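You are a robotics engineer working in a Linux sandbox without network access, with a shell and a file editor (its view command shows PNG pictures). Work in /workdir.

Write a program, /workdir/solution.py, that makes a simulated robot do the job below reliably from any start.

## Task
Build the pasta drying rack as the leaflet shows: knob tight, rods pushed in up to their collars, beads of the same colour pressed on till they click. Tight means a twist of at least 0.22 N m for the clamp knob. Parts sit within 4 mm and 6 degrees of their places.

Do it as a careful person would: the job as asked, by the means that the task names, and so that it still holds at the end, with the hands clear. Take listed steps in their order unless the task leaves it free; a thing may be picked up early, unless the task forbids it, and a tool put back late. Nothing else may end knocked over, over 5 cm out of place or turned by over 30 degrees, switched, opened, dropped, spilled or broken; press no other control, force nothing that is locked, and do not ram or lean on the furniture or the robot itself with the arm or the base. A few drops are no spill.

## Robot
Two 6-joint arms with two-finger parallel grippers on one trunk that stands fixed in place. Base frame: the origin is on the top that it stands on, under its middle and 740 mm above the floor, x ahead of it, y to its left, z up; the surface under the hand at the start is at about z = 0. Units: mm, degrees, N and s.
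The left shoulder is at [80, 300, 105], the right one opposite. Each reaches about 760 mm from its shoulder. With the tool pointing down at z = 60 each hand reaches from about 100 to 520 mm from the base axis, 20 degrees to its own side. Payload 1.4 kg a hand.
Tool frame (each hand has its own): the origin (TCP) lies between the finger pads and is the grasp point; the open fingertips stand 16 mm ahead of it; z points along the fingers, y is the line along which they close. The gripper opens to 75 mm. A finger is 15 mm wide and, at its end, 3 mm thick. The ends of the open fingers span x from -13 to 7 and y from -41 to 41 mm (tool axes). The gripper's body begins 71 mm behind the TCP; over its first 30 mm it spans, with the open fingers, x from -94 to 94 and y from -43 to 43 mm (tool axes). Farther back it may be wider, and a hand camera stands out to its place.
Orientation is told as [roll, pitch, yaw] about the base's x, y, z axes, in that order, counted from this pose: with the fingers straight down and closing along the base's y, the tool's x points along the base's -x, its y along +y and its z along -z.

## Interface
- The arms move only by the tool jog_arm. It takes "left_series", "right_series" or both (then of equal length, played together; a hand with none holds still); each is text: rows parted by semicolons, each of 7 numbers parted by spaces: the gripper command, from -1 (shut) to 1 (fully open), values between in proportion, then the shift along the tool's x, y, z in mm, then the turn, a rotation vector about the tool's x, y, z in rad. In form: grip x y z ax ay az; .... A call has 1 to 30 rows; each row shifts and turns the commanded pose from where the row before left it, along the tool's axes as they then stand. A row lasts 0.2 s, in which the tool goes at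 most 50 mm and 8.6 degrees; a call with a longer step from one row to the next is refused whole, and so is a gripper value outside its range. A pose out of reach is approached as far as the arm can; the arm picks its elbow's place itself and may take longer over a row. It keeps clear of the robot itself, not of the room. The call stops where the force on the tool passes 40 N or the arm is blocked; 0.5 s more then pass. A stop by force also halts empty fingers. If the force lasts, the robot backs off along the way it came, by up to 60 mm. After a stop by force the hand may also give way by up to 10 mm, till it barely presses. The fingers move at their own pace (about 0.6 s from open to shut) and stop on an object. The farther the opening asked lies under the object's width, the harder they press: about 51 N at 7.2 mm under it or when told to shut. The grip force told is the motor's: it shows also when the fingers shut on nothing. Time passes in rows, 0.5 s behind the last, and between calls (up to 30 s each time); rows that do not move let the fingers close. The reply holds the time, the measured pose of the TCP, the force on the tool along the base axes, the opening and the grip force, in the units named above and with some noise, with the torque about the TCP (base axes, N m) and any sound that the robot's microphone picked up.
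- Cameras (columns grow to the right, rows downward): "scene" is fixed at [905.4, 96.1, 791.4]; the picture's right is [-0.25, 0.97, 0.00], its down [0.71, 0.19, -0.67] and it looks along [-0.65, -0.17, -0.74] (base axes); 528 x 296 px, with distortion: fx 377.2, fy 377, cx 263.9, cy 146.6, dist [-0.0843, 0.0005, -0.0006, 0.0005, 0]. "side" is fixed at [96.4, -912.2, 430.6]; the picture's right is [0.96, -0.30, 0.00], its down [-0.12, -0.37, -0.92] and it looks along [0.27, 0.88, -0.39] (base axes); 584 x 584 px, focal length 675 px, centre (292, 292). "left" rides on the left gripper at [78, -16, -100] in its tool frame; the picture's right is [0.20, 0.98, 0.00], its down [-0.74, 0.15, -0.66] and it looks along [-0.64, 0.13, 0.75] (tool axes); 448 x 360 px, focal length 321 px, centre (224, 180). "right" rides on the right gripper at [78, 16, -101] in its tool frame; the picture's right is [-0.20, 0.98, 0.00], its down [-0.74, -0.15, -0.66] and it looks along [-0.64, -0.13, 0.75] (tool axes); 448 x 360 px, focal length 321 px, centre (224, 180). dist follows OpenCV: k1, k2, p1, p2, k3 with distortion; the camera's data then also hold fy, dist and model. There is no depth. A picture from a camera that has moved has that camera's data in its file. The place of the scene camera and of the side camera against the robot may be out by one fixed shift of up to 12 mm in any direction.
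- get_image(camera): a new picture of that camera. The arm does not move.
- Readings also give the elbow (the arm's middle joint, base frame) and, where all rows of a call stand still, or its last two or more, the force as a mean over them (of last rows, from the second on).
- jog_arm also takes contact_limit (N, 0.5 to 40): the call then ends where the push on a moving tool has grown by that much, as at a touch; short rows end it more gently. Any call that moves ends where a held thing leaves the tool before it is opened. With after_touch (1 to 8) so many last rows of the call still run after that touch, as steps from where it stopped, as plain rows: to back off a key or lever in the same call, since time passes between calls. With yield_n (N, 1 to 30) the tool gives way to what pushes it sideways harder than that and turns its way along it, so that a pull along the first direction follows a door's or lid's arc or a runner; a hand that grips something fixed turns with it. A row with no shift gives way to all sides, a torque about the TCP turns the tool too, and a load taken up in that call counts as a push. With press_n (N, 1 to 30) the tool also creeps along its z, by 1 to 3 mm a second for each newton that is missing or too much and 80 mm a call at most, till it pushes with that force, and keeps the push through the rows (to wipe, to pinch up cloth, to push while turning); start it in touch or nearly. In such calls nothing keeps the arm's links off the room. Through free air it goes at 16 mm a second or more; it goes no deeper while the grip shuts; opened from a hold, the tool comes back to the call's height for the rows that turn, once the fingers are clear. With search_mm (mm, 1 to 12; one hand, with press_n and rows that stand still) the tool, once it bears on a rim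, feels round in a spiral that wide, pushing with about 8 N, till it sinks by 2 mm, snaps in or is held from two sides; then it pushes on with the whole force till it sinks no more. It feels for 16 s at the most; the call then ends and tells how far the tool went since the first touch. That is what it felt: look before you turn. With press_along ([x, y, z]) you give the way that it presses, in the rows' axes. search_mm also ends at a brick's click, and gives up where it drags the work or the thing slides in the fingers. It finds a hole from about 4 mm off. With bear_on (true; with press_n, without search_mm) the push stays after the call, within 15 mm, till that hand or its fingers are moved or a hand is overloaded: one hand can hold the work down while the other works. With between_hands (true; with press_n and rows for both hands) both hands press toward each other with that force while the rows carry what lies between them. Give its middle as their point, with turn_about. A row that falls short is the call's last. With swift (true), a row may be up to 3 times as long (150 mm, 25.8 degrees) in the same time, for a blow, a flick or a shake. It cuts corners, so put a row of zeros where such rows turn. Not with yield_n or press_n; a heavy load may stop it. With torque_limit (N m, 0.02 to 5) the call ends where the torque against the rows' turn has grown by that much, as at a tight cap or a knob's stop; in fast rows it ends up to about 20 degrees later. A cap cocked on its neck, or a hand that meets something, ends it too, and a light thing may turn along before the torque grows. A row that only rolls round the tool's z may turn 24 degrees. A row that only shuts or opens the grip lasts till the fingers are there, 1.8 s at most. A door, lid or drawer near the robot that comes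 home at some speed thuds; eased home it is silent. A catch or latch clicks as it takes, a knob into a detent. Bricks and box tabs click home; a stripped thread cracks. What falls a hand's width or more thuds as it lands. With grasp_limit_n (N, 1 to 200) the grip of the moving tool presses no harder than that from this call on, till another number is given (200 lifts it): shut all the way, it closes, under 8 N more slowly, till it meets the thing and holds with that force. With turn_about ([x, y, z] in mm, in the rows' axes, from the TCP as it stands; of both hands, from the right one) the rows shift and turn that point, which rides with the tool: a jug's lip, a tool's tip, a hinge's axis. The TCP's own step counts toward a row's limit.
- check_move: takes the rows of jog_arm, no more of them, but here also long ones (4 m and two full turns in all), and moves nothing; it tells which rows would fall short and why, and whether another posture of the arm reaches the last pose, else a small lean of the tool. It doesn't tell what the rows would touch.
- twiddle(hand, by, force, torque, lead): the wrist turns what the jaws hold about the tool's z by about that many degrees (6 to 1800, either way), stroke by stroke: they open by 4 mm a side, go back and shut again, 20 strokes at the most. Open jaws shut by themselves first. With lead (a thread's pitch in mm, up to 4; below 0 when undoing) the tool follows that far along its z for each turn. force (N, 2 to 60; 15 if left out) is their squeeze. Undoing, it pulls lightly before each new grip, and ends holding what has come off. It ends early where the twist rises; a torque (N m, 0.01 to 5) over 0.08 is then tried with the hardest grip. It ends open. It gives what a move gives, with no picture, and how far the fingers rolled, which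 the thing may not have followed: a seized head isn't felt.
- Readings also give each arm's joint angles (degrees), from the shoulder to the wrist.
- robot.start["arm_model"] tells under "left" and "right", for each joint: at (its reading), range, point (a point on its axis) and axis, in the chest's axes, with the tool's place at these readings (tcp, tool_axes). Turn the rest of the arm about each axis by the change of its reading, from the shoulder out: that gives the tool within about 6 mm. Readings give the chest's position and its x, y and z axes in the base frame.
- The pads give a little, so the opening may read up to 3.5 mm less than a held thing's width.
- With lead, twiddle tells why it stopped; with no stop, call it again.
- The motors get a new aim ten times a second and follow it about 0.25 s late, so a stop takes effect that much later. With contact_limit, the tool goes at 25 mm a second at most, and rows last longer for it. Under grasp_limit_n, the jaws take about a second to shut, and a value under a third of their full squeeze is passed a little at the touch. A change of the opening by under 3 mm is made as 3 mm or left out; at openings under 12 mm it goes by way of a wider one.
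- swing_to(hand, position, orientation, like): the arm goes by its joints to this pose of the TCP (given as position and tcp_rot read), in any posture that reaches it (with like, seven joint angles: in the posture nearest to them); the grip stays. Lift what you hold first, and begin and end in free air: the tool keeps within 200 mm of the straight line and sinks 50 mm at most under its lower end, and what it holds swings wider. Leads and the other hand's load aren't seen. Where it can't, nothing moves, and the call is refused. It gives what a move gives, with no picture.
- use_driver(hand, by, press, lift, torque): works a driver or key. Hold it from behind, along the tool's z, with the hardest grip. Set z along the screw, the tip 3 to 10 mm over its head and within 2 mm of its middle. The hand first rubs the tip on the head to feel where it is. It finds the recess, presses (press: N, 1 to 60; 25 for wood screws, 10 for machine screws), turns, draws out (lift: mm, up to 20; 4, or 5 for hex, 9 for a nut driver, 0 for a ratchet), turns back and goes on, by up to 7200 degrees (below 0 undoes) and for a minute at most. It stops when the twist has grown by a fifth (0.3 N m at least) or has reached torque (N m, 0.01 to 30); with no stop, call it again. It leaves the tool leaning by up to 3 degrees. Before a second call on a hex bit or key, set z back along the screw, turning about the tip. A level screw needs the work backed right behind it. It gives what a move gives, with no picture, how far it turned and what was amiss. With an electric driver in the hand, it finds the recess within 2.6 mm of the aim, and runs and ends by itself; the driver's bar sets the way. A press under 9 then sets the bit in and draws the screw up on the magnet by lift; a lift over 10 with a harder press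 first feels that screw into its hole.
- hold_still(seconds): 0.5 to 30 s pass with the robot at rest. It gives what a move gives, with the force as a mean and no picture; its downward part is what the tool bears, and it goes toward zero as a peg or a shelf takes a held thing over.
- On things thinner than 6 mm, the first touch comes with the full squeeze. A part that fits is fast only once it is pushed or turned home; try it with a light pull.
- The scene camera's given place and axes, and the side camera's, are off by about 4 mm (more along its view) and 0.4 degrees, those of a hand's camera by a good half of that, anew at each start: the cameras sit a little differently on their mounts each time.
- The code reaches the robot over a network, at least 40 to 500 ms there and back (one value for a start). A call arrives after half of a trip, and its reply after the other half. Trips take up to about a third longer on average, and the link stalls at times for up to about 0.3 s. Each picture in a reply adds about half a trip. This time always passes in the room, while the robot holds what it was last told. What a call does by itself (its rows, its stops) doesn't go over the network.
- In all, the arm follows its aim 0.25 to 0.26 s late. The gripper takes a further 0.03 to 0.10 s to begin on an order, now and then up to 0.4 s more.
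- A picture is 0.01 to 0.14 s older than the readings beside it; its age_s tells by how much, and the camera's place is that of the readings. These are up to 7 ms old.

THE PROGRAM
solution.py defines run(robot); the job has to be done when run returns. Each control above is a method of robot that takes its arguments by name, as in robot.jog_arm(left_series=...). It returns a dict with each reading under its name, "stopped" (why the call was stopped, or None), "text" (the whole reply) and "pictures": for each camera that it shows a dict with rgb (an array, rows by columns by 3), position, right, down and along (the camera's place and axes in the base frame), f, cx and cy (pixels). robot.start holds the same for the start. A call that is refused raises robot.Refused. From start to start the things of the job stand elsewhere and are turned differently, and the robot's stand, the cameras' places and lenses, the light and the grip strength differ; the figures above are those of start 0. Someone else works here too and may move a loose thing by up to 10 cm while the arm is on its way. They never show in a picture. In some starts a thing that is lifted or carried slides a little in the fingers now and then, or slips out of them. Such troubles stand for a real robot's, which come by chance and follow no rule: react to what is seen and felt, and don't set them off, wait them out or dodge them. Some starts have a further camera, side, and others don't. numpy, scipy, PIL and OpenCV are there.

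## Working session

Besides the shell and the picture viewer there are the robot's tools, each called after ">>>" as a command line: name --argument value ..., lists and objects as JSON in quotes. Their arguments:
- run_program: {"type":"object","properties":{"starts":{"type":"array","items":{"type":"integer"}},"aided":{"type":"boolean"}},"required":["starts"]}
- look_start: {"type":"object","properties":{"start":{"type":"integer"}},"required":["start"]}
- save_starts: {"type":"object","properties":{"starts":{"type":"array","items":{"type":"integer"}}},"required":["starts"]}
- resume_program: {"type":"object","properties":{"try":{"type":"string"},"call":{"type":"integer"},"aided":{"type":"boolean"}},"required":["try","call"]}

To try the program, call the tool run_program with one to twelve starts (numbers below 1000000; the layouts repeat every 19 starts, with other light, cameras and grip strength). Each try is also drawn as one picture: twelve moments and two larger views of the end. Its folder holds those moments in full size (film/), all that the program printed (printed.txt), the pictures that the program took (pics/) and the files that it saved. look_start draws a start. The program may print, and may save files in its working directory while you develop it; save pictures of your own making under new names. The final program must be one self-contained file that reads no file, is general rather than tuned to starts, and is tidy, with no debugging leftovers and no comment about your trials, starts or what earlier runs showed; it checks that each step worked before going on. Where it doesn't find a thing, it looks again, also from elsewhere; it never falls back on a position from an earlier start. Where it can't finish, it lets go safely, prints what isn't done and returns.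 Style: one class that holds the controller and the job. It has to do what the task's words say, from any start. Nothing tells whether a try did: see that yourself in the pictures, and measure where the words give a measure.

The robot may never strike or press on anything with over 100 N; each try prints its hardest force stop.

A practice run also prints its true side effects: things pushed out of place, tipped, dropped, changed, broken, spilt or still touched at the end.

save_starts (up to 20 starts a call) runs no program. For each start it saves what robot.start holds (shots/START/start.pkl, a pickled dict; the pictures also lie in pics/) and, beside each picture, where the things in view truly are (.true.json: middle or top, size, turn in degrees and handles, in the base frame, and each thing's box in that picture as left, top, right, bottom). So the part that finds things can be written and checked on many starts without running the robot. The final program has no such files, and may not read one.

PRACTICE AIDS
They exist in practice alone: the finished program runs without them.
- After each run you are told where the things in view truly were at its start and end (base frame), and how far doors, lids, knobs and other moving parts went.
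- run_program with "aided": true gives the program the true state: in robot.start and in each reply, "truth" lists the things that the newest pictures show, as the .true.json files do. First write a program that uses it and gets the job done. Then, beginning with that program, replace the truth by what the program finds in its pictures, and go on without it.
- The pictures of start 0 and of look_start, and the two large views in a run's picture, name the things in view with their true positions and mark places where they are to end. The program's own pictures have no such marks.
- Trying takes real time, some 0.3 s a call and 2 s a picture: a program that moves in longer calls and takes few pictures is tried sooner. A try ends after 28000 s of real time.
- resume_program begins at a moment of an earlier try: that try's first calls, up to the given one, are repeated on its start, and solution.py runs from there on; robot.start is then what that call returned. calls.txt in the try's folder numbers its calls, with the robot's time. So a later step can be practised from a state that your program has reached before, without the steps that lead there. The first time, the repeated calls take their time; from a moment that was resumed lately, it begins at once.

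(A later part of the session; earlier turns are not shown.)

```bash
cd /workdir; cat src/f_move.py src/g_find.py
```

```text
    # ------------------------------------------------------------ planning

    def aim(self, hand, T, near=None):
        """The joint readings at which the tool truly is at T, or None where that is out of reach."""
        arm = self.arms[hand]
        q = solve_joints(arm, shifted(T, -arm.shift), near)
        q = None if q is None else q - joint_errors(arm, q)
        return q if joint_room(arm, q) > 1.5 and q[2] > 12 else None

    def bodies(self, hand, q, gap=None):
        """The arm's foot and links and its gripper in a posture."""
        arm = self.arms[hand]
        T, _, _, links = chain(arm, q + joint_errors(arm, q))
        gripper = hand_shape(round(arm.gap if gap is None else gap))
        return [(shape, shifted(place, arm.shift)) for shape, place in (*zip(arm.links, links), (gripper, T))]

    def carried(self, name, hand):
        parent = self.things[name].parent
        return parent == hand or parent in self.things and self.carried(parent, hand)

    def obstacles(self, hand, but=()):
        bodies = self.solids([*but, *(name for name in self.things if self.carried(name, hand))])
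        return bodies if OTHER[hand] in but else bodies + self.bodies(OTHER[hand], self.arms[OTHER[hand]].q)

    def load(self, hand, T):
        """What the hand holds, with the tool at T."""
        held = self.arms[hand].held
        return [(self.things[held].shape, T @ self.things[held].local)] if held else []

    def clearance(self, hand, q, obstacles, limit, gap=None, load=True):
        """The least distance, up to the limit, of the arm and its load from the obstacles, the table and itself."""
        bodies = self.bodies(hand, q, gap)
        moving = bodies[-1:] + (self.load(hand, bodies[-1][1]) if load else [])
        for body, guard in zip(moving, (SELF_GUARD, 0)):
            limit = min(limit, apply(body[1], body[0].cloud)[:, 2].min())
            for own in bodies[:2]:
                limit = gap_between(body, own, limit + guard) - guard
        for body, obstacle in product(moving + bodies[1:-1], obstacles):
            limit = gap_between(body, obstacle, limit)
        return limit

    def trouble(self, hand, poses, obstacles, gap):
        """How awkward it is to take the tool through the poses: 0 with room all round, infinite if it can't be."""
        arm, postures = self.arms[hand], [None]
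        for T in poses:
            postures.append(self.aim(hand, T, postures[-1]))
            if postures[-1] is None:
                return np.inf
        room = min(joint_room(arm, q) for q in postures[1:])
        clear = min(self.clearance(hand, q, obstacles, 8, gap, False) for q in postures[1:])
        return np.inf if clear < 0.5 else max(12 - room, 0) ** 2 / 10 + (8 - clear) ** 2 / 5

    def route(self, hand, goal, margin):
        """Postures by which the arm gets to the goal posture clear of everything, or None."""
        arm, obstacles = self.arms[hand], self.obstacles(hand)
        ends = [self.clearance(hand, q, obstacles, margin) - 1.5 for q in (arm.q, goal)]
        nodes = [arm.q, goal, (arm.q + goal) / 2]
        nodes += [q - (0, lift, 0, 0, 0, 0) for q in nodes for lift in (7, 15, 28)]
        nodes += [nodes[self.random.integers(len(nodes))] + self.random.normal(size=6) * (22, 14, 14, 18, 12, 30)
                  - (0, 12, 0, 0, 0, 0) for _ in range(70)]
        nodes = nodes[:2] + [q for q in nodes[2:] if joint_room(arm, q) > 4 and 20 < q[2] < 150 and q[1] > -60]
        scale = np.array([6, 6, 5, 3, 2.5, 2])
        cost = np.linalg.norm((np.array(nodes)[:, None] - nodes) * scale, axis=2) + 40
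        free, tried = set(), set()
        while len(tried) < 150:
            lengths, before = dijkstra(cost, indices=0, return_predecessors=True)
            if not np.isfinite(lengths[1]):
                break
            way = [1]
            while way[0]:
                way.insert(0, before[way[0]])
            for a, b in zip(way, way[1:]):
                if (a, b) not in free:
                    tried.add((a, b))
                    if b > 1 and self.clearance(hand, nodes[b], obstacles, margin) < margin:
                        cost[b] = cost[:, b] = np.inf
                        break
                    steps = np.linspace(nodes[a], nodes[b], int(cost[a, b] / 16) + 2)[1:-1]
                    needs = [min(margin, *(ends[i] + 0.12 * np.linalg.norm((q - nodes[i]) * scale) for i in (0, 1)))
                             for q in steps]
                    if any(self.clearance(hand, steps[i], obstacles, margin) < needs[i]
                           for i in self.random.permutation(len(steps))):
                        cost[a, b] = cost[b, a] = np.inf
                        break
                    free.add((a, b))
            else:
                return [nodes[i] for i in way]
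        return None

    # ------------------------------------------------------------ moving

    def drive(self, ways, **options):
        """Leads each hand's command through its poses; the reply also tells whether all were played."""
        count, before = max(map(len, ways.values())), {hand: (self.arms[hand].q, self.aimed(hand)) for hand in ways}
        ways = {hand: [self.arms[hand].command, *poses, *poses[-1:] * (count - len(poses))] for hand, poses in ways.items()}
        for first in range(0, count, 30):
            parts = {hand: poses[first:first + 31] for hand, poses in ways.items()}
            series = {hand + "_series": ";".join(" ".join(f"{value:.5f}" for value in (self.arms[hand].grip, *offset(a, b)))
                                                 for a, b in zip(poses, poses[1:])) for hand, poses in parts.items()}
            reply = self.read(self.robot.jog_arm(**series, **options))
            reply["done"] = not reply["stopped"] and "out of reach" not in reply["text"]
            for hand, poses in parts.items():
                self.arms[hand].command = poses[-1] if reply["done"] else self.arms[hand].reading
            if not reply["done"]:
                break
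        for hand, (q, aimed) in before.items():
            arm = self.arms[hand]
            arm.push = arm.push * reply["done"]
            arm.slack = np.where(np.abs(arm.q - q) > 0.08, FRICTION * np.sign(arm.q - q),
                                 np.clip(arm.slack + self.aimed(hand) - aimed, -FRICTION, FRICTION)) * reply["done"]
        for arm in self.arms.values():
            if arm.held and arm.gap < arm.width - 4:
                name, arm.held = arm.held, None
                self.attach(name, SEATS[name].parent if name in self.fitted else None)
                self.things[name].lost = name not in self.fitted
                need(False, f"the {name} slipped out of the fingers")
        return reply

    def aimed(self, hand):
        """The joint angles that the arm is told to take."""
        arm = self.arms[hand]
        q = solve_joints(arm, arm.command, arm.q)
        return arm.q if q is None else q

    def pause(self, hand, rows=1, **options):
        return self.drive({hand: [self.arms[hand].command] * rows}, **options)

    def weigh(self, hand, share=0.6):
        """Notes how the joints sag under their command; for a tool that hangs free."""
        arm = self.arms[hand]
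        arm.sag = arm.sag + share * (np.clip(self.aimed(hand) - arm.q - arm.slack - arm.push, -1.2, 1.2) - arm.sag)

    def swing(self, hand, postures):
        """Goes through postures, straight in the joints."""
        arm = self.arms[hand]
        steps = np.vstack([np.linspace(a, b, 12)[:-1] for a, b in zip(postures, postures[1:])] + postures[-1:])
        arm.push = np.zeros(6)
        reply = self.drive({hand: paced([arm.command] + [chain(arm, q)[0] for q in steps[1:]], 30 if arm.held else 45)})
        last = postures[-1] - postures[-2]
        arm.play = np.where(np.abs(last) > 1, np.sign(last), arm.play)
        arm.slack = FRICTION * arm.play
        self.refresh(hand)
        self.weigh(hand)
        return reply["done"]

    def travel(self, hand, T, margin=14.0):
        """Takes the tool to T on a free way."""
        goal = self.aim(hand, T)
        way = None if goal is None else self.route(hand, goal, margin) or self.route(hand, goal, margin / 2)
        return way is not None and self.swing(hand, way)

    def commands(self, hand, poses, pace, force=(0, 0, 0), twist=(0, 0, 0), point=(0, 0, 0)):
        """The commands that take the tool straight through the poses in spite of the joints' friction and sag,
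        and have it end pushing with a force and a twist at a point of the tool."""
        arm = self.arms[hand]
        postures = [arm.q]
        for T in paced([arm.true, *poses], pace):
            q = solve_joints(arm, shifted(T, -arm.shift), postures[-1])
            postures.append(postures[-1] if q is None else q - joint_errors(arm, q))
        slack, push, commands = arm.slack, flex(arm, postures[-1], force, twist, point), [arm.command]
        for before, q, share in zip(postures, postures[1:], np.linspace(0, 1, len(postures))[1:]):
            slack = np.clip(slack + 4 * (q - before), -FRICTION, FRICTION)
            command = chain(arm, q + arm.sag + slack + arm.push + share * (push - arm.push))[0]
            count = int(size_of(offset(commands[-1], command))[1] / max(pace / 5, 2)) + 1
            commands += [blend(commands[-1], command, part) for part in np.linspace(0, 1, count + 1)[1:]]
        arm.push = push
        return commands[1:]

    def move(self, hand, T, pace=15.0, force=(0, 0, 0), twist=(0, 0, 0), point=(0, 0, 0), **options):
        """Takes the tool straight to T."""
        return self.drive({hand: self.commands(hand, [T], pace, force, twist, point)}, **options)

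    def settle(self, hand, goal, point=(0, 0, 0), within=1.0, tries=3, free=(0, 0, 0)):
        """Works a free tool on until a point of it is where it would be at the goal.

        A miss along the direction free counts for less."""
        for _ in range(tries):
            self.weigh(hand)
            miss = apply(self.place(hand), point) - apply(goal, point)
            if (np.linalg.norm(miss - 0.7 * (miss @ free) * np.asarray(free)) < within
                    and size_of(offset(self.place(hand), goal))[1] < 1.2 * within):
                return True
            if not self.move(hand, goal, 8)["done"]:
                break
        return False

    def set_gap(self, hand, gap, force=None):
        self.arms[hand].grip = float(np.clip(2 * gap / FULL_GAP - 1, -1, 1))
        return self.pause(hand, **({"grasp_limit_n": force} if force else {}))

    def go_see(self, hand, points, distance, toward=None, lean=10.0, row=115, extra=()):
        """Takes the camera to where it has the points in sight, as near as may be to the wished direction."""
        arm, points = self.arms[hand], np.atleast_2d(points)
        middle, mount = points.mean(0), self.things[hand + " camera"].local
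        toward = bearing(arm, middle) if toward is None else toward
        sight = unit((0, (row - 180) / 321, 1))
        obstacles, failures = self.obstacles(hand) + list(extra), 0
        blockers = [(*body, 0) for body in obstacles if gap_between(body, (POINT, pose(middle)), 12) >= 12]
        choices = sorted(product((0, 12, -12, 25, -25, 45, -45, 70, -70), (0, 10, -10, 20, 32), (1, 1.15, 0.87, 1.35)),
                         key=lambda c: abs(c[0]) + 1.3 * abs(c[1]) + 90 * abs(c[2] - 1))
        for turn, more, scale in choices:
            R = heading(toward + turn, lean + more)
            T = pose(middle - R @ apply(mount, scale * distance * sight), R)
            q = self.aim(hand, T)
            if (q is not None and q[1] > -50 and self.clearance(hand, q, obstacles, 18) >= 18
                    and hidden((T @ mount)[:3, 3], points, blockers).mean() < 0.3):
                if self.travel(hand, T):
                    return True
                failures += 1
                if failures > 3:
                    break
        return False

    def go_home(self, hand, margin):
        goal = self.lookout(hand, -10)
        if np.abs(goal - self.arms[hand].q).max() < 5:
            return True
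        way = self.route(hand, goal, margin)
        return way is not None and self.swing(hand, way)

    def park(self, hand):
        """Takes a hand up and back; the other one makes way for it if need be."""
        for margin in (14, 7, 3):
            if self.go_home(hand, margin) or self.go_home(OTHER[hand], margin) and self.go_home(hand, margin):
                return
        need(False, f"the {hand} hand found no way back")

    # ------------------------------------------------------------ finding the things

    def lookout(self, hand, turn):
        """A posture high up and near the arm's foot, turned toward the other arm."""
        arm = self.arms[hand]
        turn *= -np.sign(arm.foot[1])
        return solve_joints(arm, pose(arm.foot + spin(Z, turn) @ (190, 0, 205), heading(turn, 11)))

    def arm_bodies(self):
        return [body for hand, arm in self.arms.items() for body in self.bodies(hand, arm.q)]

    def look_round(self):
        """Lifts the hands and turns them over the table. Gives the fixed camera's view and each hand's views."""
        shots, views = [(self.robot.start["pictures"]["scene"], self.arm_bodies())], {hand: [] for hand in HANDS}
        for hand, arm in self.arms.items():
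            self.move(hand, pose((*arm.reading[:2, 3], 230), heading(0, 28)), 30)
            self.swing(hand, [arm.q, self.lookout(hand, -25)])
        for hand, arm in self.arms.items():
            for turn in (58, 30, 0):
                self.swing(hand, [arm.q, self.lookout(hand, turn)])
                views[hand].append(self.picture(hand))
                if turn == 58:
                    shots.append((self.robot.get_image(camera="scene")["pictures"]["scene"], self.arm_bodies()))
        overview = new_view(patched(shots))
        overview.camera, overview.hand, overview.bodies = "scene camera", None, []
        return overview, views

    def survey(self):
        """Finds the trays, the leaflet and the parts, and learns the arms' errors on the way."""
        overview, views = self.look_round()
        self.take_bearings(overview, views)
        rods = self.views_of("right", self.place("holder"), ((None, 5, 0, 0), (50, 15, 0, 0), (-35, 15, 0, 0)))
        parts = self.views_of("left", self.place("tray"), ((None, 5, -30, 0), (-50, 15, 0, -40), (20, 15, 40, 0)))
        self.find_parts(rods, parts)

    def views_of(self, hand, T, ways):
        views = []
        for toward, lean, x, y in ways:
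            if self.go_see(hand, apply(T, (x, y, 20)), 285, toward, lean, 140):
                views.append(self.picture(hand))
        return views

    def take_bearings(self, overview, views):
        for name in ("base", "tray", "holder"):
            self.find([overview], name, *REGIONS[name])
        for hand in HANDS:
            names = [name for name in ("base", "tray") if self.known(name)]
            for view in views[hand]:
                self.track(self.recall(view), hand + " fingers")
            tilt = pose(R=search_tilt(views[hand], [(self.things[name].shape, self.place(name)) for name in names]))
            guesses = [{name: inv(view.T @ tilt) @ self.place(name) for name in names} for view in views[hand]]
            for view, guess in zip(views[hand], guesses):
                for name in names:
                    self.track(self.recall(view), name, view.T @ guess[name], 0.6)
        both = views["left"] + views["right"]
        for name in ("base", "tray", "leaflet"):
            if not self.known(name):
                self.find(both, name, *REGIONS[name])
        self.find(views["left"], "post", self.place("tray")[:3, 3], 130, [TRAY_TOP])

    def find_parts(self, rods, parts):
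        holder = self.place("holder")
        for colour in HOLES:
            self.find(rods, colour + " rod", holder[:3, 3], 100, [HOLDER_TOP], yaw_of(holder) + np.array([-3, 0, 3]))
        for view in rods:
            self.track(self.recall(view), "holder")
        if not self.known("post"):
            self.find(parts, "post", self.place("tray")[:3, 3], 130, [TRAY_TOP])
        for name in ("beam", *(colour + " bead" for colour in HOLES), "disc", "knob"):
            self.find(parts, name, self.place("tray")[:3, 3], 140, [TRAY_TOP])
        for view in parts:
            self.track(self.recall(view), "tray")

    def locate(self, name):
        """Searches for a thing whose place isn't known: where it was last, and from there on over the whole table."""
        thing = self.things[name]
        if self.known(name):
            return
        last = self.place(name if thing.local is not None else "tray")
        spots = sorted(grid(range(160, 620, 150), range(-450, 451, 150), 0), key=lambda spot: np.linalg.norm(spot - last[:3, 3]))
        turns = yaw_of(last) + np.arange(-80, 90, 10) if name == "base" else None
        for spot in [last[:3, 3] * (1, 1, 0), *spots]:
            for hand in sorted(HANDS, key=lambda hand: (bool(self.arms[hand].held), np.linalg.norm(self.arms[hand].foot - spot))):
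                if self.go_see(hand, spot + 20 * Z, 320, None, 5, 130):
                    view = self.picture(hand)
                    for fixed in ("tray", "holder"):
                        self.track(view, fixed)
                    levels = {level for corner in grid(*[(-130, 0, 130)] * 2, 0) for level in self.ground(spot + corner, name)}
                    if self.find([view], name, spot, 150, [0] if name == "base" else sorted(levels), turns):
                        return
                    break
        need(False, f"the {name} is nowhere to be seen")
```

```bash
cd /workdir; cat src/h_hands.py src/i_fit.py
```

```text
    # ------------------------------------------------------------ choosing grasps

    def handiest(self, hand, ways, obstacles, gap, limit):
        """Of several ways, each a list of the tool's poses, the cost and the number of the easiest under a limit."""
        best = (limit, None)
        for cost, i in sorted((strain(self.arms[hand], way[0]), i) for i, way in enumerate(ways)):
            if cost >= best[0]:
                break
            best = min(best, (cost + self.trouble(hand, ways[i], obstacles, gap), i), key=lambda choice: choice[0])
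        return best

    def best_seat(self, hand, name, grasp, limit=np.inf, parent=None, obstacles=None):
        """Of the seated poses that look the same, the cost of the easiest for a part held so, and that pose."""
        seat = SEATS[name]
        parent = self.place(seat.parent) if parent is None else parent
        if obstacles is None:
            obstacles = self.obstacles(hand, [name, OTHER[hand], seat.parent, "beam", "disc"])
        seats = [seat.local @ same for same in kind_of(name).sames]
        ways = [[parent @ shifted(local, -back * seat.way) @ grasp for back in np.linspace(0, seat.over + HOVER, 3)]
                for local in seats]
        cost, i = self.handiest(hand, ways, obstacles, width_in(name, grasp) + 6, limit)
        return (np.inf, None) if i is None else (cost, seats[i])

    def best_reach(self, hand, name, lying, grasp, limit=np.inf):
        """Of the grasps that are alike on a part that lies so, the cost of the easiest, and that grasp."""
        kind = kind_of(name)
        tools = [lying @ same @ grasp for same in kind.sames]
        ways = [[T, T @ pose(-APPROACH / 2 * Z), T @ pose(-APPROACH * Z), shifted(T, LIFT * Z)] for T in tools]
        obstacles = self.obstacles(hand, [name, OTHER[hand]])
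        cost, i = self.handiest(hand, ways, obstacles, width_in(name, grasp) + kind.opening, limit)
        return (np.inf, None) if i is None else (cost, kind.sames[i] @ grasp)

    def plan_grasp(self, name):
        """The hand and the tool's pose on a part by which it is best taken from where it lies to its seat."""
        kind, best = kind_of(name), (MOST_TROUBLE, None, None)
        for (rank, grasp), hand in product(enumerate(kind.grasps), kind.hands):
            cost = 0.7 * rank + 2 * kind.hands.index(hand)
            cost += self.best_seat(hand, name, grasp, best[0] - cost)[0]
            more, grasp = self.best_reach(hand, name, self.place(name), grasp, best[0] - cost)
            if grasp is not None:
                best = (cost + more, hand, grasp)
        return best[1:]

    def free_rests(self, name, near):
        """Poses in which a part could lie on the table or the tray clear of all else, nearest to a point first."""
        thing, others = self.things[name], self.solids([name])
        spots = grid(np.arange(140, 540, 40), np.arange(-400, 401, 40), 0)
        for spot, rest, turn in product(sorted(spots, key=lambda spot: np.linalg.norm(spot - near * (1, 1, 0))),
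                                        thing.rests[:1], range(0, 360, 15)):
            T = flat(*spot, turn) @ rest
            corners = apply(T, grid(*np.array([thing.shape.low, thing.shape.high]).T))
            levels = {level for corner in corners for level in self.ground(corner)}
            if levels in ({0}, {TRAY_TOP}):
                T = shifted(T, levels.pop() * Z)
                if all(gap_between((thing.shape, shifted(T, 25 * Z)), body, 18) >= 18
                       and (body[0].paint == PAINTS.index("tray") or gap_between((thing.shape, T), body, 18) >= 18)
                       for body in others):
                    yield T

    def lay_anew(self, name):
        """Lays a part down so that a hand can then take it to its seat."""
        kind = kind_of(name)
        gives = [(hand, grasp) for hand, grasp in product(kind.hands, kind.grasps)
                 if self.best_seat(hand, name, grasp)[0] < MOST_TROUBLE / 2]
        takes = [(hand, inv(self.things[name].local)) for hand, arm in self.arms.items() if arm.held == name]
        if not takes:
            choices = [(*self.best_reach(hand, name, self.place(name), grasp), hand)
                       for hand, grasp in product(HANDS, kind.holds)]
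            takes = [(hand, grasp) for cost, grasp, hand in sorted(choices, key=lambda choice: choice[0])
                     if cost < MOST_TROUBLE / 2]
        need(gives and takes, f"no hand can move the {name}")
        for limit in (8, MOST_TROUBLE / 2):
            for T in self.free_rests(name, self.place(name)[:3, 3]):
                for hand, grasp in takes:
                    _, laid = self.best_reach(hand, name, T, grasp, limit)
                    if laid is not None:
                        if any(self.best_reach(other, name, T, give, limit)[1] is not None for other, give in gives):
                            if not self.arms[hand].held:
                                self.pick(hand, name, grasp)
                            return self.lay(hand, name, T @ laid @ inv(grasp))
                        break
        need(False, f"there is no room to turn the {name} round")

    # ------------------------------------------------------------ handling

    def take_in_hand(self, hand, name):
        """The jaws have centred the part and squared it."""
        kind, arm, local = kind_of(name), self.arms[hand], inv(self.place(hand)) @ self.place(name)
        for axis in kind.axes:
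            direction = local[:3, :3] @ axis
            square = direction * ((0, 1, 0) if abs(direction[1]) > 0.7 else (1, 0, 1))
            local = turned(local, align(direction, square), np.zeros(3))
        spread = adjoint(inv(local))
        self.put(name, hand, shifted(local, -Y * local[1, 3]), spread @ doubt((1.5, 0.3, 1.5), (0.8, 2, 0.8)) @ spread.T)
        self.things[name].freedom = spread @ doubt((6, 0.5, 6), (1.5, 8, 1.5)) @ spread.T
        arm.held, arm.width = name, arm.gap

    def see_or_lose(self, hand, name):
        """Looks at a part. One that doesn't show where it should be counts as lost, or else the rack under it."""
        if self.look(hand, *self.rack_with(name))[name] is False:
            self.things["base" if name in self.fitted else name].lost = True
            need(False, f"the {name} is not where it was")

    def rack_with(self, name):
        """The things to look at along with a part."""
        return [part for part in ("base", "post", "beam") if name in self.fitted and part in self.fitted] + [name]

    def grip(self, hand, name, grasp):
        """Goes to a part and shuts the jaws on it."""
        arm, width = self.arms[hand], width_in(name, grasp)
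        self.set_gap(hand, width + kind_of(name).opening)
        need(self.travel(hand, self.place(name) @ grasp @ pose(-APPROACH * Z)), f"there is no way to the {name}")
        for back in (18, 0):
            self.see_or_lose(hand, name)
            self.weigh(hand)
            self.move(hand, self.place(name) @ grasp @ pose(-back * Z), 8)
        self.settle(hand, self.place(name) @ grasp, within=1.3)
        self.set_gap(hand, 0)
        if abs(arm.gap - width + 1) > 3.5:
            self.set_gap(hand, width + kind_of(name).opening)
            self.move(hand, self.place(hand) @ pose(-APPROACH * Z), 10)
            self.see_or_lose(hand, name)
            need(False, f"the jaws missed the {name}")
        self.take_in_hand(hand, name)

    def pick(self, hand, name, grasp):
        if not self.arms[OTHER[hand]].held:
            self.park(OTHER[hand])
        self.grip(hand, name, grasp)
        self.move(hand, shifted(self.place(hand), LIFT * Z), 8)
        self.look(hand, name)

    def let_go(self, hand, parent, local, spread):
        """Opens the jaws on a part that now sits on a parent, and draws the tool back along the fingers."""
        arm = self.arms[hand]
        name, arm.held = arm.held, None
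        self.put(name, parent, local, spread)
        self.things[name].freedom = LYING_DOUBT * (parent is None)
        self.move(hand, self.place(hand))
        self.set_gap(hand, arm.width + kind_of(name).opening)
        self.move(hand, self.place(hand) @ pose(-45 * Z), 10)

    def tool_for(self, name, T):
        """Where the tool must be for the part in its jaws to be at T."""
        return T @ inv(self.things[name].local)

    def lay(self, hand, name, T):
        need(self.travel(hand, self.tool_for(name, shifted(T, LIFT * Z))), f"there is no way to lay the {name} down")
        self.look(hand, name)
        self.move(hand, self.tool_for(name, shifted(T, 4 * Z)), 8)
        self.weigh(hand)
        self.move(hand, self.tool_for(name, shifted(T, -2 * Z)), 3)
        self.let_go(hand, None, T, doubt((4, 4, 0.3), (0.1, 0.1, 3)))
        self.see_or_lose(hand, name)

    def fetch(self, name):
        """Gets a part into a hand that can take it to its seat."""
        for hand, arm in self.arms.items():
            if arm.held == name:
                if self.best_seat(hand, name, inv(self.things[name].local))[0] < MOST_TROUBLE:
                    return hand
                self.lay_anew(name)
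        self.locate(name)
        if self.plan_grasp(name)[0] is None:
            self.lay_anew(name)
        hand, grasp = self.plan_grasp(name)
        need(hand, f"no hand can take the {name}")
        self.pick(hand, name, grasp)
        return hand

    # ------------------------------------------------------------ fitting a part

    def off_seat(self, name):
        """Where a part's tip is against its seat, in its parent's axes."""
        seat = SEATS[name]
        return apply(inv(self.place(seat.parent)) @ self.place(name), seat.tip) - apply(seat.local, seat.tip)

    def short_of_seat(self, name):
        return -self.off_seat(name) @ SEATS[name].way

    def tool_at(self, name, local, back, aside=0):
        """The tool's pose with its part a length back from the seat."""
        seat = SEATS[name]
        return self.tool_for(name, self.place(seat.parent) @ shifted(local, aside - back * seat.way))

    def bring(self, name):
        """Takes a part to just before its seat. Gives the hand, and the seat as it suits that hand."""
        self.locate("base")
        hand = self.fetch(name)
        _, local = self.best_seat(hand, name, inv(self.things[name].local))
        need(local is not None and self.travel(hand, self.tool_at(name, local, SEATS[name].over + HOVER)),
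             f"there is no way to the seat of the {name}")
        return hand, local

    def watch(self, hand, name, local, points, distance, toward, lean):
        """Posts the other hand's camera where it sees points of the parent while the part goes in."""
        extra = []
        for back in np.linspace(0, SEATS[name].over, 3):
            T = self.tool_at(name, local, back)
            extra += self.bodies(hand, self.aim(hand, T)) + self.load(hand, T)
        self.go_see(OTHER[hand], apply(self.place(SEATS[name].parent), points), distance, toward, lean, 125, extra)

    def sight(self, hand, name):
        """Looks at a held part and its parent with both hands' cameras."""
        parent = SEATS[name].parent
        if "knob" in self.fitted:
            self.loosen("beam", RACK_PLAY)
        seen = [self.look(eye, *self.rack_with(parent), name) for eye in (OTHER[hand], hand)]
        if not any(view[parent] for view in seen):
            self.things["base"].lost = True
            need(False, f"the {parent} is not where it was")
        need(any(view[name] for view in seen), f"the {name} does not show in the fingers")

    def advance(self, hand, name, local, probe, aside):
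        """Takes a part in as deep as the probe. Tells whether it has kept up with the hand's command."""
        back = SEATS[name].depth - probe
        self.move(hand, self.tool_at(name, local, back, aside), 3 if probe < 30 else 6)
        if self.short_of_seat(name) < back + 4.5 and probe < 30 and back:
            self.sight(hand, name)
        return self.short_of_seat(name) < back + 4.5

    def enter(self, hand, name, local):
        """Finds the way in for a held part. Each miss makes the places around it less likely."""
        seat = SEATS[name]
        across = ring(seat.way, 4)[:2]
        cells = grid(*[np.arange(-6, 6.1, 0.5)] * 2, 0)[:, :2]
        catches = np.exp(-(np.linalg.norm(cells[:, None] - cells, axis=2) / 1.6) ** 2)
        odds = np.ones(len(cells))
        if seat.over > seat.depth:
            self.sight(hand, name)
            self.move(hand, self.tool_at(name, local, seat.depth + 10), 6)
        for attempt in range(14):
            if attempt % 2 == 0:
                self.sight(hand, name)
                self.weigh(hand)
            slopes = across @ local[:3, :3] @ np.c_[np.eye(3), np.cross(np.eye(3), seat.tip).T]
            spread = slopes @ self.spread_between(seat.parent, name) @ slopes.T + 0.8 ** 2 * np.eye(2)
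            prior = (1 + (cells @ np.linalg.inv(spread) * cells).sum(1) / 4) ** -3
            aside = cells[(catches @ (odds * prior)).argmax()] @ across
            for _ in range(3):
                self.move(hand, self.tool_at(name, local, seat.depth + 3.5, aside), 4)
                self.weigh(hand)
                if np.linalg.norm(across @ (self.off_seat(name) - aside)) < 1.2:
                    break
            start = self.off_seat(name)
            if self.advance(hand, name, local, seat.probes[0], aside):
                tip, along = adjoint(pose(seat.tip)), np.abs(seat.way @ local[:3, :3])
                self.expect(name, seat.parent, shifted(local, -self.short_of_seat(name) * seat.way),
                            tip @ doubt(0.7 + 50 * along, 50) @ tip.T)
                return
            tried = across @ (start + self.off_seat(name)) / 2
            odds *= 1 - 0.8 * np.exp(-(np.linalg.norm(cells - tried, axis=1) / 1.4) ** 2)
            self.move(hand, self.tool_at(name, local, seat.depth + 9, aside), 5)
        need(False, f"the {name} found no way in")

    def work_in(self, hand, name, local):
        """Takes an entered part on, stage by stage. Where it catches or binds, it is eased back and lined up anew."""
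        seat = SEATS[name]
        for before, probe in zip(seat.probes, seat.probes[1:]):
            aside = 0
            for attempt in range(10):
                if self.advance(hand, name, local, probe, aside):
                    break
                caught = probe < 30
                back = seat.depth - before + 3 if caught else self.short_of_seat(name) + 2
                aside = self.random.normal(size=2) @ ring(seat.way, 4)[:2] * (0.5 + 0.15 * attempt)
                self.move(hand, self.tool_at(name, local, back, aside), 4)
                if attempt % 3 == 2 or not caught:
                    self.sight(hand, name)
                    self.move(hand, self.tool_at(name, local, back, aside), 4)
            else:
                need(False, f"the {name} is stuck in its hole")

    def seat(self, hand, name, local, force):
        """Pushes a part that is in its hole home, checks that it is, and lets go."""
        seat = SEATS[name]
        for more in (0, 1, 2):
            self.move(hand, self.tool_at(name, local, 0), 5, (force + more) * self.place(seat.parent)[:3, :3] @ seat.way)
            self.sight(hand, name)
            if self.short_of_seat(name) < 2:
                break
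        need(self.short_of_seat(name) < 3, f"the {name} did not go home")
        self.fitted.add(name)
        self.release(hand)

    def release(self, hand):
        """Lets go of a fitted part."""
        name = self.arms[hand].held
        self.let_go(hand, SEATS[name].parent, SEATS[name].local, kind_of(name).play)

    def recover(self):
        """After a failed attempt: ends any push, lets go of the rack and draws a loose part off its seat."""
        self.drive({hand: self.commands(hand, [self.place(hand)], 10) for hand in HANDS})
        for hand, arm in self.arms.items():
            name = arm.held
            if name and name not in self.fitted and self.short_of_seat(name) < SEATS[name].over + 5 \
                    and np.linalg.norm(np.cross(self.off_seat(name), SEATS[name].way)) < 25:
                back = SEATS[name].over + HOVER - self.short_of_seat(name)
                self.move(hand, shifted(self.place(hand), -back * self.place(SEATS[name].parent)[:3, :3] @ SEATS[name].way), 6)
        for hand, arm in self.arms.items():
            if arm.held in self.fitted:
                self.release(hand)
```

```bash
cd /workdir; cat src/j_job.py src/z_run.py devh.py; cat st.sh lg.sh
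```

```text
    # ------------------------------------------------------------ the job

    def side_view(self, hand):
        """The compass direction from which the other hand watches this one's work on the post."""
        return 70 if hand == "left" else -70

    def fit_post(self):
        hand, local = self.bring("post")
        self.watch(hand, "post", local, [(0, 0, 30), (0, 0, 55)], 230, self.side_view(hand), 15)
        self.enter(hand, "post", local)
        self.work_in(hand, "post", local)
        self.seat(hand, "post", local, 4)

    def rack_trouble(self, base, limit):
        """How awkward the rest of the job is with the base at a pose; infinite over the limit."""
        obstacles = [(self.things[name].shape, self.place(name)) for name in ("leaflet", "mast") if self.known(name)]
        post = base @ SEATS["post"].local
        beam, total = post @ SEATS["beam"].local, 0
        parents = {"red rod": beam, "red bead": beam @ SEATS["red rod"].local, "blue rod": beam,
                   "blue bead": beam @ SEATS["blue rod"].local, "beam": post}
        for name, parent in parents.items():
            kind, least = kind_of(name), limit - total
            for (rank, grasp), hand in product(enumerate(kind.grasps), kind.hands):
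                least = min(least, 0.7 * rank + self.best_seat(hand, name, grasp, least - 0.7 * rank, parent, obstacles)[0])
            total += least
            if total >= limit - 1e-6:
                return np.inf
        return total

    def slide_way(self, goal):
        """Poses of the base, from where it is to a goal, along which it touches nothing; or None."""
        start, shape = self.place("base"), self.things["base"].shape
        others = self.solids(["base", *self.fitted])

        def room(T):
            return min(gap_between((shape, shifted(T, -2 * Z)), body, 10) for body in others)

        least = min(room(start), 6) - 0.5
        for corner in (blend(start, goal, 0.5), pose(goal[:3, 3], start[:3, :3]), pose(start[:3, 3], goal[:3, :3])):
            way = paced([start, corner, goal], 15)
            if room(goal) > 7 and all(room(T) > least for T in way):
                return way
        return None

    def best_base_way(self):
        """The way to a place where both hands can work on the rack; empty if the base is well enough where it is."""
        start = self.place("base")
        best = (self.rack_trouble(start, GOOD_RACK), [])
        if np.isfinite(best[0]):
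            return []
        goals = [flat(x, y, 0, yaw) for x, y, yaw in grid(range(230, 400, 20), range(-90, 31, 20), range(-10, 26, 7))]
        best = (3 * GOOD_RACK, [])
        for effort, i in sorted((size_of(offset(start, goal)) @ (0.03, 0.05), i) for i, goal in enumerate(goals)):
            if effort + EASIEST_RACK > best[0]:
                break
            way = self.slide_way(goals[i])
            if way:
                best = min(best, (effort + self.rack_trouble(goals[i], best[0] - effort), way), key=lambda choice: choice[0])
        return best[1]

    def drag_base(self, way):
        """Takes the post and slides the base along as much of a way as one grasp allows."""
        kind, post, best = kind_of("post"), self.things["post"].local, (0, 0, None, None)
        for hand, same, (rank, grasp) in product(HANDS, kind.sames, enumerate(kind.grasps)):
            obstacles, cost, count = self.obstacles(hand, ["post", "base", OTHER[hand]]), 0, 0
            if self.trouble(hand, [self.place("post") @ same @ grasp @ pose(-APPROACH * Z)], obstacles, 60) < 8:
                for T in way:
                    cost = max(cost, strain(self.arms[hand], T @ post @ same @ grasp)
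                               + self.trouble(hand, [T @ post @ same @ grasp], obstacles, 60))
                    if cost > 8:
                        break
                    count += 1
            best = max(best, (count, -cost - rank, hand, same @ grasp), key=lambda choice: choice[:2])
        count, _, hand, grasp = best
        need(count, "no hand can move the base")
        self.park(OTHER[hand])
        self.grip(hand, "post", grasp)
        held = inv(self.place("base")) @ self.place(hand)
        for first in range(0, count, 4):
            part = way[first:min(first + 4, count)]
            step = part[-1][:3, 3] - (self.place(hand) @ inv(held))[:3, 3]
            force = DRAG_FORCE * unit(step * (1, 1, 0)) * min(np.linalg.norm(step) / 20, 1) * (first + 4 < count)
            self.drive({hand: self.commands(hand, [T @ held for T in part], 8, force, point=inv(held)[:3, 3])})
        T = self.place(hand) @ inv(held)
        self.put("base", None, flat(*T[:2, 3], 0, yaw_of(T)), doubt((4, 4, 0.3), (0.1, 0.1, 3)))
        self.release(hand)
        self.see_or_lose(hand, "post")

    def place_base(self):
        """Slides the base, where that is needed, till its length points away from the robot and there is room round it."""
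        for _ in range(4):
            self.locate("base")
            if abs(wrap(yaw_of(self.place("base")) - 10)) > 90:
                self.put("base", None, self.place("base") @ flat(0, 0, 0, 180), doubt((2, 2, 0.3), (0.1, 0.1, 1)))
            way = self.best_base_way()
            if not way or (size_of(offset(way[0], way[-1])) < (15, 6)).all():
                return
            self.drag_base(way)

    def fit_on_post(self, name, points):
        hand, local = self.bring(name)
        self.watch(hand, name, local, points, 230, self.side_view(hand), 35)
        self.enter(hand, name, local)
        self.work_in(hand, name, local)
        return hand, local

    def fit_beam(self):
        self.place_base()
        hand, local = self.fit_on_post("beam", [(0, 0, 150), (0, 0, 175)])
        self.seat(hand, "beam", local, 5)

    def fit_disc(self):
        hand, local = self.fit_on_post("disc", [(0, 0, 165), (0, 0, 190)])
        self.seat(hand, "disc", local, 4)

    def fit_knob(self):
        """Sets the knob on the stud; screwing it down is a step of its own."""
        hand, local = self.fit_on_post("knob", [(0, 0, 175), (0, 0, 195)])
        self.move(hand, self.tool_at("knob", local, KNOB_TRAVEL), 5, -4 * Z)
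        self.fitted.add("knob")
        self.let_go(hand, "post", shifted(SEATS["knob"].local, KNOB_TRAVEL * Z), doubt((0.3, 0.3, 1), 0.2))

    def knob_tool(self, yaw):
        return flat(*self.place("knob")[:3, 3], yaw) @ kind_of("knob").grasps[0]

    def knob_stroke(self):
        """The hand with the widest stroke on the knob, and the stroke's compass directions, clockwise."""
        strokes = []
        for hand, arm in self.arms.items():
            obstacles = self.obstacles(hand, [OTHER[hand], "post", "disc", "knob"])
            yaws = bearing(arm, self.place("knob")[:3, 3]) + np.arange(55, -56, -10)
            free = [self.trouble(hand, [self.knob_tool(yaw)], obstacles, 50) < 3 for yaw in yaws]
            strokes += [(hand, [yaw for yaw, _ in run]) for good, run in groupby(zip(yaws, free), lambda entry: entry[1]) if good]
        need(strokes, "no hand can turn the knob")
        return max(strokes, key=lambda stroke: len(stroke[1]))

    def twist_on_knob(self, hand, reply):
        lever = (self.place(hand) - self.place("knob"))[:3, 3] / 1000
        return reply[hand + "_moment"][2] + np.cross(lever, self.arms[hand].force)[2]

    def swivel(self, hand, yaw, pace=45.0, force=(0, 0, 0), **options):
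        """Turns the tool about the knob's axis to a compass direction."""
        turns = yaw + np.linspace(wrap(heading_of(self.place(hand)) - yaw), 0, 12)
        return self.drive({hand: self.commands(hand, [self.knob_tool(turn) for turn in turns], pace, force)}, **options)

    def wring(self, hand, yaws):
        """Turns the knob on in small steps, through one stroke at the most. Tells whether it is tight."""
        for yaw in np.arange(yaws[0] - 4, yaws[-1], -4):
            reply = self.move(hand, self.knob_tool(yaw), 20, -5 * Z)
            if self.twist_on_knob(hand, reply) > TIGHT and self.twist_on_knob(hand, self.pause(hand, 3)) > TIGHT:
                return True
        return False

    def tighten_knob(self):
        """Turns the knob down stroke by stroke, and from the first resistance on in small steps till it is tight."""
        hand, yaws = self.knob_stroke()
        knob, middle, snug, tight = self.things["knob"], np.mean(yaws), False, False
        self.set_gap(hand, 48)
        need(self.travel(hand, self.knob_tool(middle) @ pose(-40 * Z)), "there is no way to the knob")
        for stroke in range(45):
            if stroke % 4 == 0 or snug:
                self.loosen("knob", doubt((0, 0, 0.7), 0))
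                self.look(OTHER[hand], "post", "beam", "knob")
                self.see_or_lose(hand, "knob")
            if stroke == 0:
                self.move(hand, self.knob_tool(middle), 10)
            self.swivel(hand, yaws[0])
            self.settle(hand, self.knob_tool(yaws[0]), within=1.5, tries=1)
            self.set_gap(hand, 0)
            if snug:
                tight = self.wring(hand, yaws)
            else:
                snug = not self.swivel(hand, yaws[-1], 40, -3 * Z * (stroke < 5), torque_limit=0.3)["done"]
            sunk = wrap(yaws[0] - heading_of(self.place(hand))) / 360 * KNOB_PITCH
            knob.local = shifted(knob.local, -min(sunk, max(self.short_of_seat("knob"), 0)) * Z)
            if snug:
                self.move(hand, self.place(hand))
            self.set_gap(hand, 48)
            if tight:
                break
        self.swivel(hand, middle)
        self.move(hand, self.place(hand) @ pose(-40 * Z), 10)
        need(tight, "the knob does not get tight")
        self.loosen("beam", RACK_PLAY)
        for eye in HANDS:
            self.look(eye, "base", "post", "beam", "knob")
        need(self.short_of_seat("knob") < 3, "the knob is stuck above the disc")

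    def fit_rod(self, colour):
        name, x = colour + " rod", HOLES[colour]
        hand, local = self.bring(name)
        self.watch(hand, name, local, [(x, -55, 0), (x, -90, 0)], 290, -40, 32)
        self.enter(hand, name, local)
        self.work_in(hand, name, local)
        self.seat(hand, name, local, 1)

    def hold_rod(self, name):
        """The right hand takes hold of a rod in the beam."""
        choices = [(*self.best_reach("right", name, self.place(name), grasp), 0.7 * rank)
                   for rank, grasp in enumerate(kind_of(name).grasps)]
        _, grasp, _ = min(choices, key=lambda choice: choice[0] + choice[2])
        need(grasp is not None, f"the {name} is out of reach")
        self.loosen("beam", RACK_PLAY)
        self.grip("right", name, grasp)
        local = inv(self.place("beam")) @ self.place(name)
        local = pose(SEATS[name].local[:3, 3], align(local[:3, 1], Y) @ local[:3, :3])
        self.expect(name, "beam", local, doubt((0.5, 20, 0.5), (1, 50, 1)))
        return local

    def press_bead(self, name, rod):
        """Presses the bead and its rod together, one in each hand, till it clicks."""
        way, tools = self.place(rod)[:3, 1], {hand: self.place(hand) for hand in HANDS}
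        points = {"left": self.things[name].local[:3, 3], "right": np.zeros(3)}
        clicked = False
        for force in (3, 7, 11, 14, 17, 20, 23, 26):
            reply = self.drive({hand: self.commands(hand, [tools[hand]], 5, sign * force * way, point=points[hand])
                                for hand, sign in (("left", -1), ("right", 1))})
            clicked = bool(reply.get("heard"))
            if clicked or not reply["done"] or max(size_of(offset(tools[hand], self.place(hand)))[0] for hand in HANDS) > 18:
                break
        self.drive({hand: self.commands(hand, [tools[hand]], 8) for hand in HANDS})
        need(clicked, f"the {name} did not click")

    def fit_bead(self, colour):
        name, rod = colour + " bead", colour + " rod"
        hand, local = self.bring(name)
        held = self.hold_rod(rod)
        self.enter(hand, name, local)
        self.press_bead(name, rod)
        self.fitted.add(name)
        self.release(hand)
        self.seat("right", rod, held, 1)

    def attempt(self, step, *arguments):
        """Tries a step several times; gives the last complaint, or None once it has worked."""
        complaint = None
        for _ in range(6):
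            try:
                if complaint:
                    self.recover()
                return step(*arguments)
            except (RuntimeError, self.robot.Refused) as error:
                complaint = str(error)
                print("Trouble:", complaint)
        return complaint

    def steps(self):
        return [("survey", self.survey), ("post", self.fit_post), ("beam", self.fit_beam), ("disc", self.fit_disc),
                ("knob", self.fit_knob), ("knob tight", self.tighten_knob),
                *((colour + " rod", self.fit_rod, colour) for colour in COLOURS),
                *((colour + " bead", self.fit_bead, colour) for colour in COLOURS)]

    def build(self):
        for label, *step in self.steps():
            if self.attempt(*step):
                print("Not done:", label)
                break
        for hand in HANDS:
            self.attempt(self.park, hand)


def run(robot):
    RackBuilder(robot).build()


# ======================= DEV HARNESS =======================
import pickle, time, traceback, os
np.set_printoptions(linewidth=200, suppress=True, precision=2)
class Rec:
    def __init__(s, robot, n0=0):
        s.r = robot; s.start = robot.start; s.Refused = robot.Refused; s.calls = []; s.n = n0; s.truth = {}; s.t = 0; s.see(robot.start)
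    def see(s, r):
        tr = r.get('truth') or []
        if isinstance(tr, dict): tr = tr['things']
        for t in tr: s.truth[t['name']] = dict(t, n=s.n)
        s.t = r.get('time', s.t)
    def __getattr__(s, k):
        f = getattr(s.r, k)
        def call(**kw):
            r = f(**kw); s.n += 1; s.see(r); s.calls.append((s.n, k, kw, dict(r))); return r
        return call
LOG = None
def say(*a):
    global LOG
    if LOG is None: LOG = open('log.txt', 'w')
    print(*a, file=LOG, flush=True)
def fmt(T): return '%s y%.1f t%.1f' % (T[:3, 3].round(1), yaw_of(T), angle(T[:3, 2], Z))
_fit = fit_edges; FITS = []
def fit_edges(*a, **k):
    f = _fit(*a, **k); FITS.append(f); return f
class Dev(RackBuilder):
    marks = {}
    def picture(s, hand):
        v = super().picture(hand); v.n = s.robot.n; say('#%d t%.0f PIC %s' % (v.n, s.robot.t, hand)); return v
    def track(s, view, name, *a, **k):
        FITS.clear(); T0 = inv(view.T) @ s.place(name); W0 = s.place(name); r = super().track(view, name, *a, **k)
        F = [f for f in FITS if f]
        if F:
            f = max(F, key=lambda f: f.match * f.count ** .3); o = offset(W0, f.T)
            s.marks.setdefault(getattr(view, 'n', 0), []).append((name, r, f.edges.pixels.astype(np.float32), f.support.astype(np.float32)))
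            if name not in ('tray', 'holder') or not r or np.abs(o[:3]).max() > 2:
                say('    %-12s %s m%.2f n%d d%s %s -> %s' % (name, r, f.match, f.count, o[:3].round(1), np.degrees(o[3:]).round(1), fmt(s.place(name))))
        return r
    def judge(s, views, name, T):
        r = super().judge(views, name, T); s.worths.append((round(float(r[0]), 2), T[:3, 3].round().astype(int).tolist(), round(yaw_of(T)))); return r
    def find(s, view, name, *a, **k):
        t = time.time(); s.worths = []; r = super().find(view, name, *a, **k); say('   find', name, r, '%.1fs' % (time.time() - t), sorted(s.worths)[::-1][:4]); return r
    def drive(s, ways, **o):
        p0 = {h: s.arms[h].true[:3, 3] for h in ways}; r = super().drive(ways, **o)
        known = ('time', 'left', 'right', 'chest')
        extra = [l[:110] for l in r['text'].split('\n') if not l.startswith(known) or 'reach' in l or ' hand' in l]
        for h, poses in ways.items():
            a = s.arms[h]
            say('#%d t%.0f %s %dr %s d%s at%s dq%s F%s M%s g%.1f %s' % (s.robot.n, s.robot.t, h[0], len(poses), {k: np.round(v, 2).tolist() for k, v in o.items()} or '', (a.true[:3, 3] - p0[h]).round(1), a.true[:3, 3].round(1),
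                (s.aimed(h) - a.q).round(1), a.force, r[h + '_moment'], a.gap, ' | '.join(extra)))
        return r
    def truth(s, *names):
        for k, v in s.robot.truth.items():
            if any(all(w in k for w in n.split()) for n in names) and 'holder' not in k: say('      TRUTH', k, v['centre'], 'yaw', v['yaw'], 'tilt', v['tilt'], v['foot_top_z'], '@%d' % v['n'])
    def attempt(s, step, *a):
        tag = '_'.join([step.__name__, *map(str, a)])
        if tag in s.__dict__.setdefault('passed', []): return None
        s.mark(tag); say('=== STEP', tag, 't%.0f cpu%.0f' % (s.robot.t, time.process_time()), time.strftime('%H:%M:%S')); r = super().attempt(step, *a)
        say('=== END', tag, r); s.compare(); s.dump()
        if not r: s.passed.append(tag)
        if tag == STOP: raise SystemExit
        return r
    def recover(s):
        say('=== RECOVER'); s.compare(); return super().recover()
    def compare(s):
        o = []
        for k, v in s.robot.truth.items():
            if k in TRUE_NAMES and v['n'] > s.__dict__.get('compared', -1) and s.things[TRUE_NAMES[k]].local is not None:
                n = TRUE_NAMES[k]; e = apply(s.place(n), s.things[n].shape.centre)
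                key = (v['centre'], v['yaw'], v['tilt'])
                if s.__dict__.setdefault('told', {}).get(n) != key or np.abs(e - v['centre']).max() > 3.5:
                    o.append('%s %s y%.0f t%.0f e%s' % (n, np.round(v['centre']).astype(int), v['yaw'], v['tilt'], (e - v['centre']).round().astype(int)))
                s.told[n] = key
        s.compared = s.robot.n; say('      TRUTH', ' | '.join(o))
    def mark(s, tag):
        if not CKS: return
        d = {k: v for k, v in s.__dict__.items() if k != 'robot'}
        pickle.dump((s.robot.n, d), open('ck_%s.pkl' % tag.replace(' ', '_'), 'wb')); say('=== CHECKPOINT', tag, s.robot.n)
    def dump(s):
        for c in s.robot.calls:
            for p in c[3].get('pictures', {}).values():
                if 'rgb' in p and not KEEP: p['jpg'] = cv2.imencode('.jpg', p.pop('rgb'), [1, 95])[1]
        pickle.dump(dict(start=s.robot.start, calls=s.robot.calls, marks=s.marks), open('log.pkl', 'wb'))
def upgrade(c):
    for a in c.arms.values():
        a.__dict__.setdefault('width', 0)
    c.__dict__.setdefault('fitted', set())
    for n, t in c.things.items():
        w = n.split(); f = globals().get(w[-1] + '_shape')
        if f: t.shape = f(*w[:-1])
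        elif w[-1] == 'fingers': t.shape = finger_outline()
def run(robot):
    if RESUME:
        n, d = pickle.load(open(RESUME, 'rb')); c = Dev.__new__(Dev); c.__dict__.update(d); c.robot = Rec(robot, n)
        if 'left_position' in robot.start: c.read(robot.start)
        c.marks = {}; upgrade(c)
    else: c = Dev(Rec(robot))
    try: script(c)
    except BaseException: say(traceback.format_exc()); print(traceback.format_exc()[-700:])
    c.dump(); print('calls', c.robot.n, 'pics', sum(k[1] == 'get_image' for k in c.robot.calls), 'cpu %.0f' % time.process_time())
KEEP = False; RESUME = None; CKS = True; STOP = None
TRUE_NAMES = {'pasta rack base': 'base', 'pasta rack post': 'post', 'pasta rack beam': 'beam', 'clamp disc': 'disc', 'clamp knob': 'knob',
              **{c + ' drying rod': c + ' rod' for c in HOLES}, **{c + ' end bead': c + ' bead' for c in HOLES}}
_need = need
def need(condition, complaint):
    if not condition: say('!!! FAIL', complaint)
    _need(condition, complaint)
def script(c): c.build()
#!/bin/bash
# st.sh run start : step summary
grep -E "=== (STEP|REC)|FAIL|TRUTH .|Traceback" runs/$(printf %03d $1)_start$2/log.txt | sed 's/  */ /g; s/\[ /[/g; s/=== //' | sed '2d' | cut -c1-${W:-230}
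#!/bin/bash
# lg.sh run [start] [from-pattern]
d=$(ls -d runs/$(printf %03d $1)_start${2:-*} | head -1)
sed -n "/${3:-.}/,\$p" $d/log.txt | grep -v -E "^(left|right|chest|time)[_ :]" | sed 's/  */ /g; s/\[ /[/g; s/ \]/]/g' | cut -c1-${W:-260}
```

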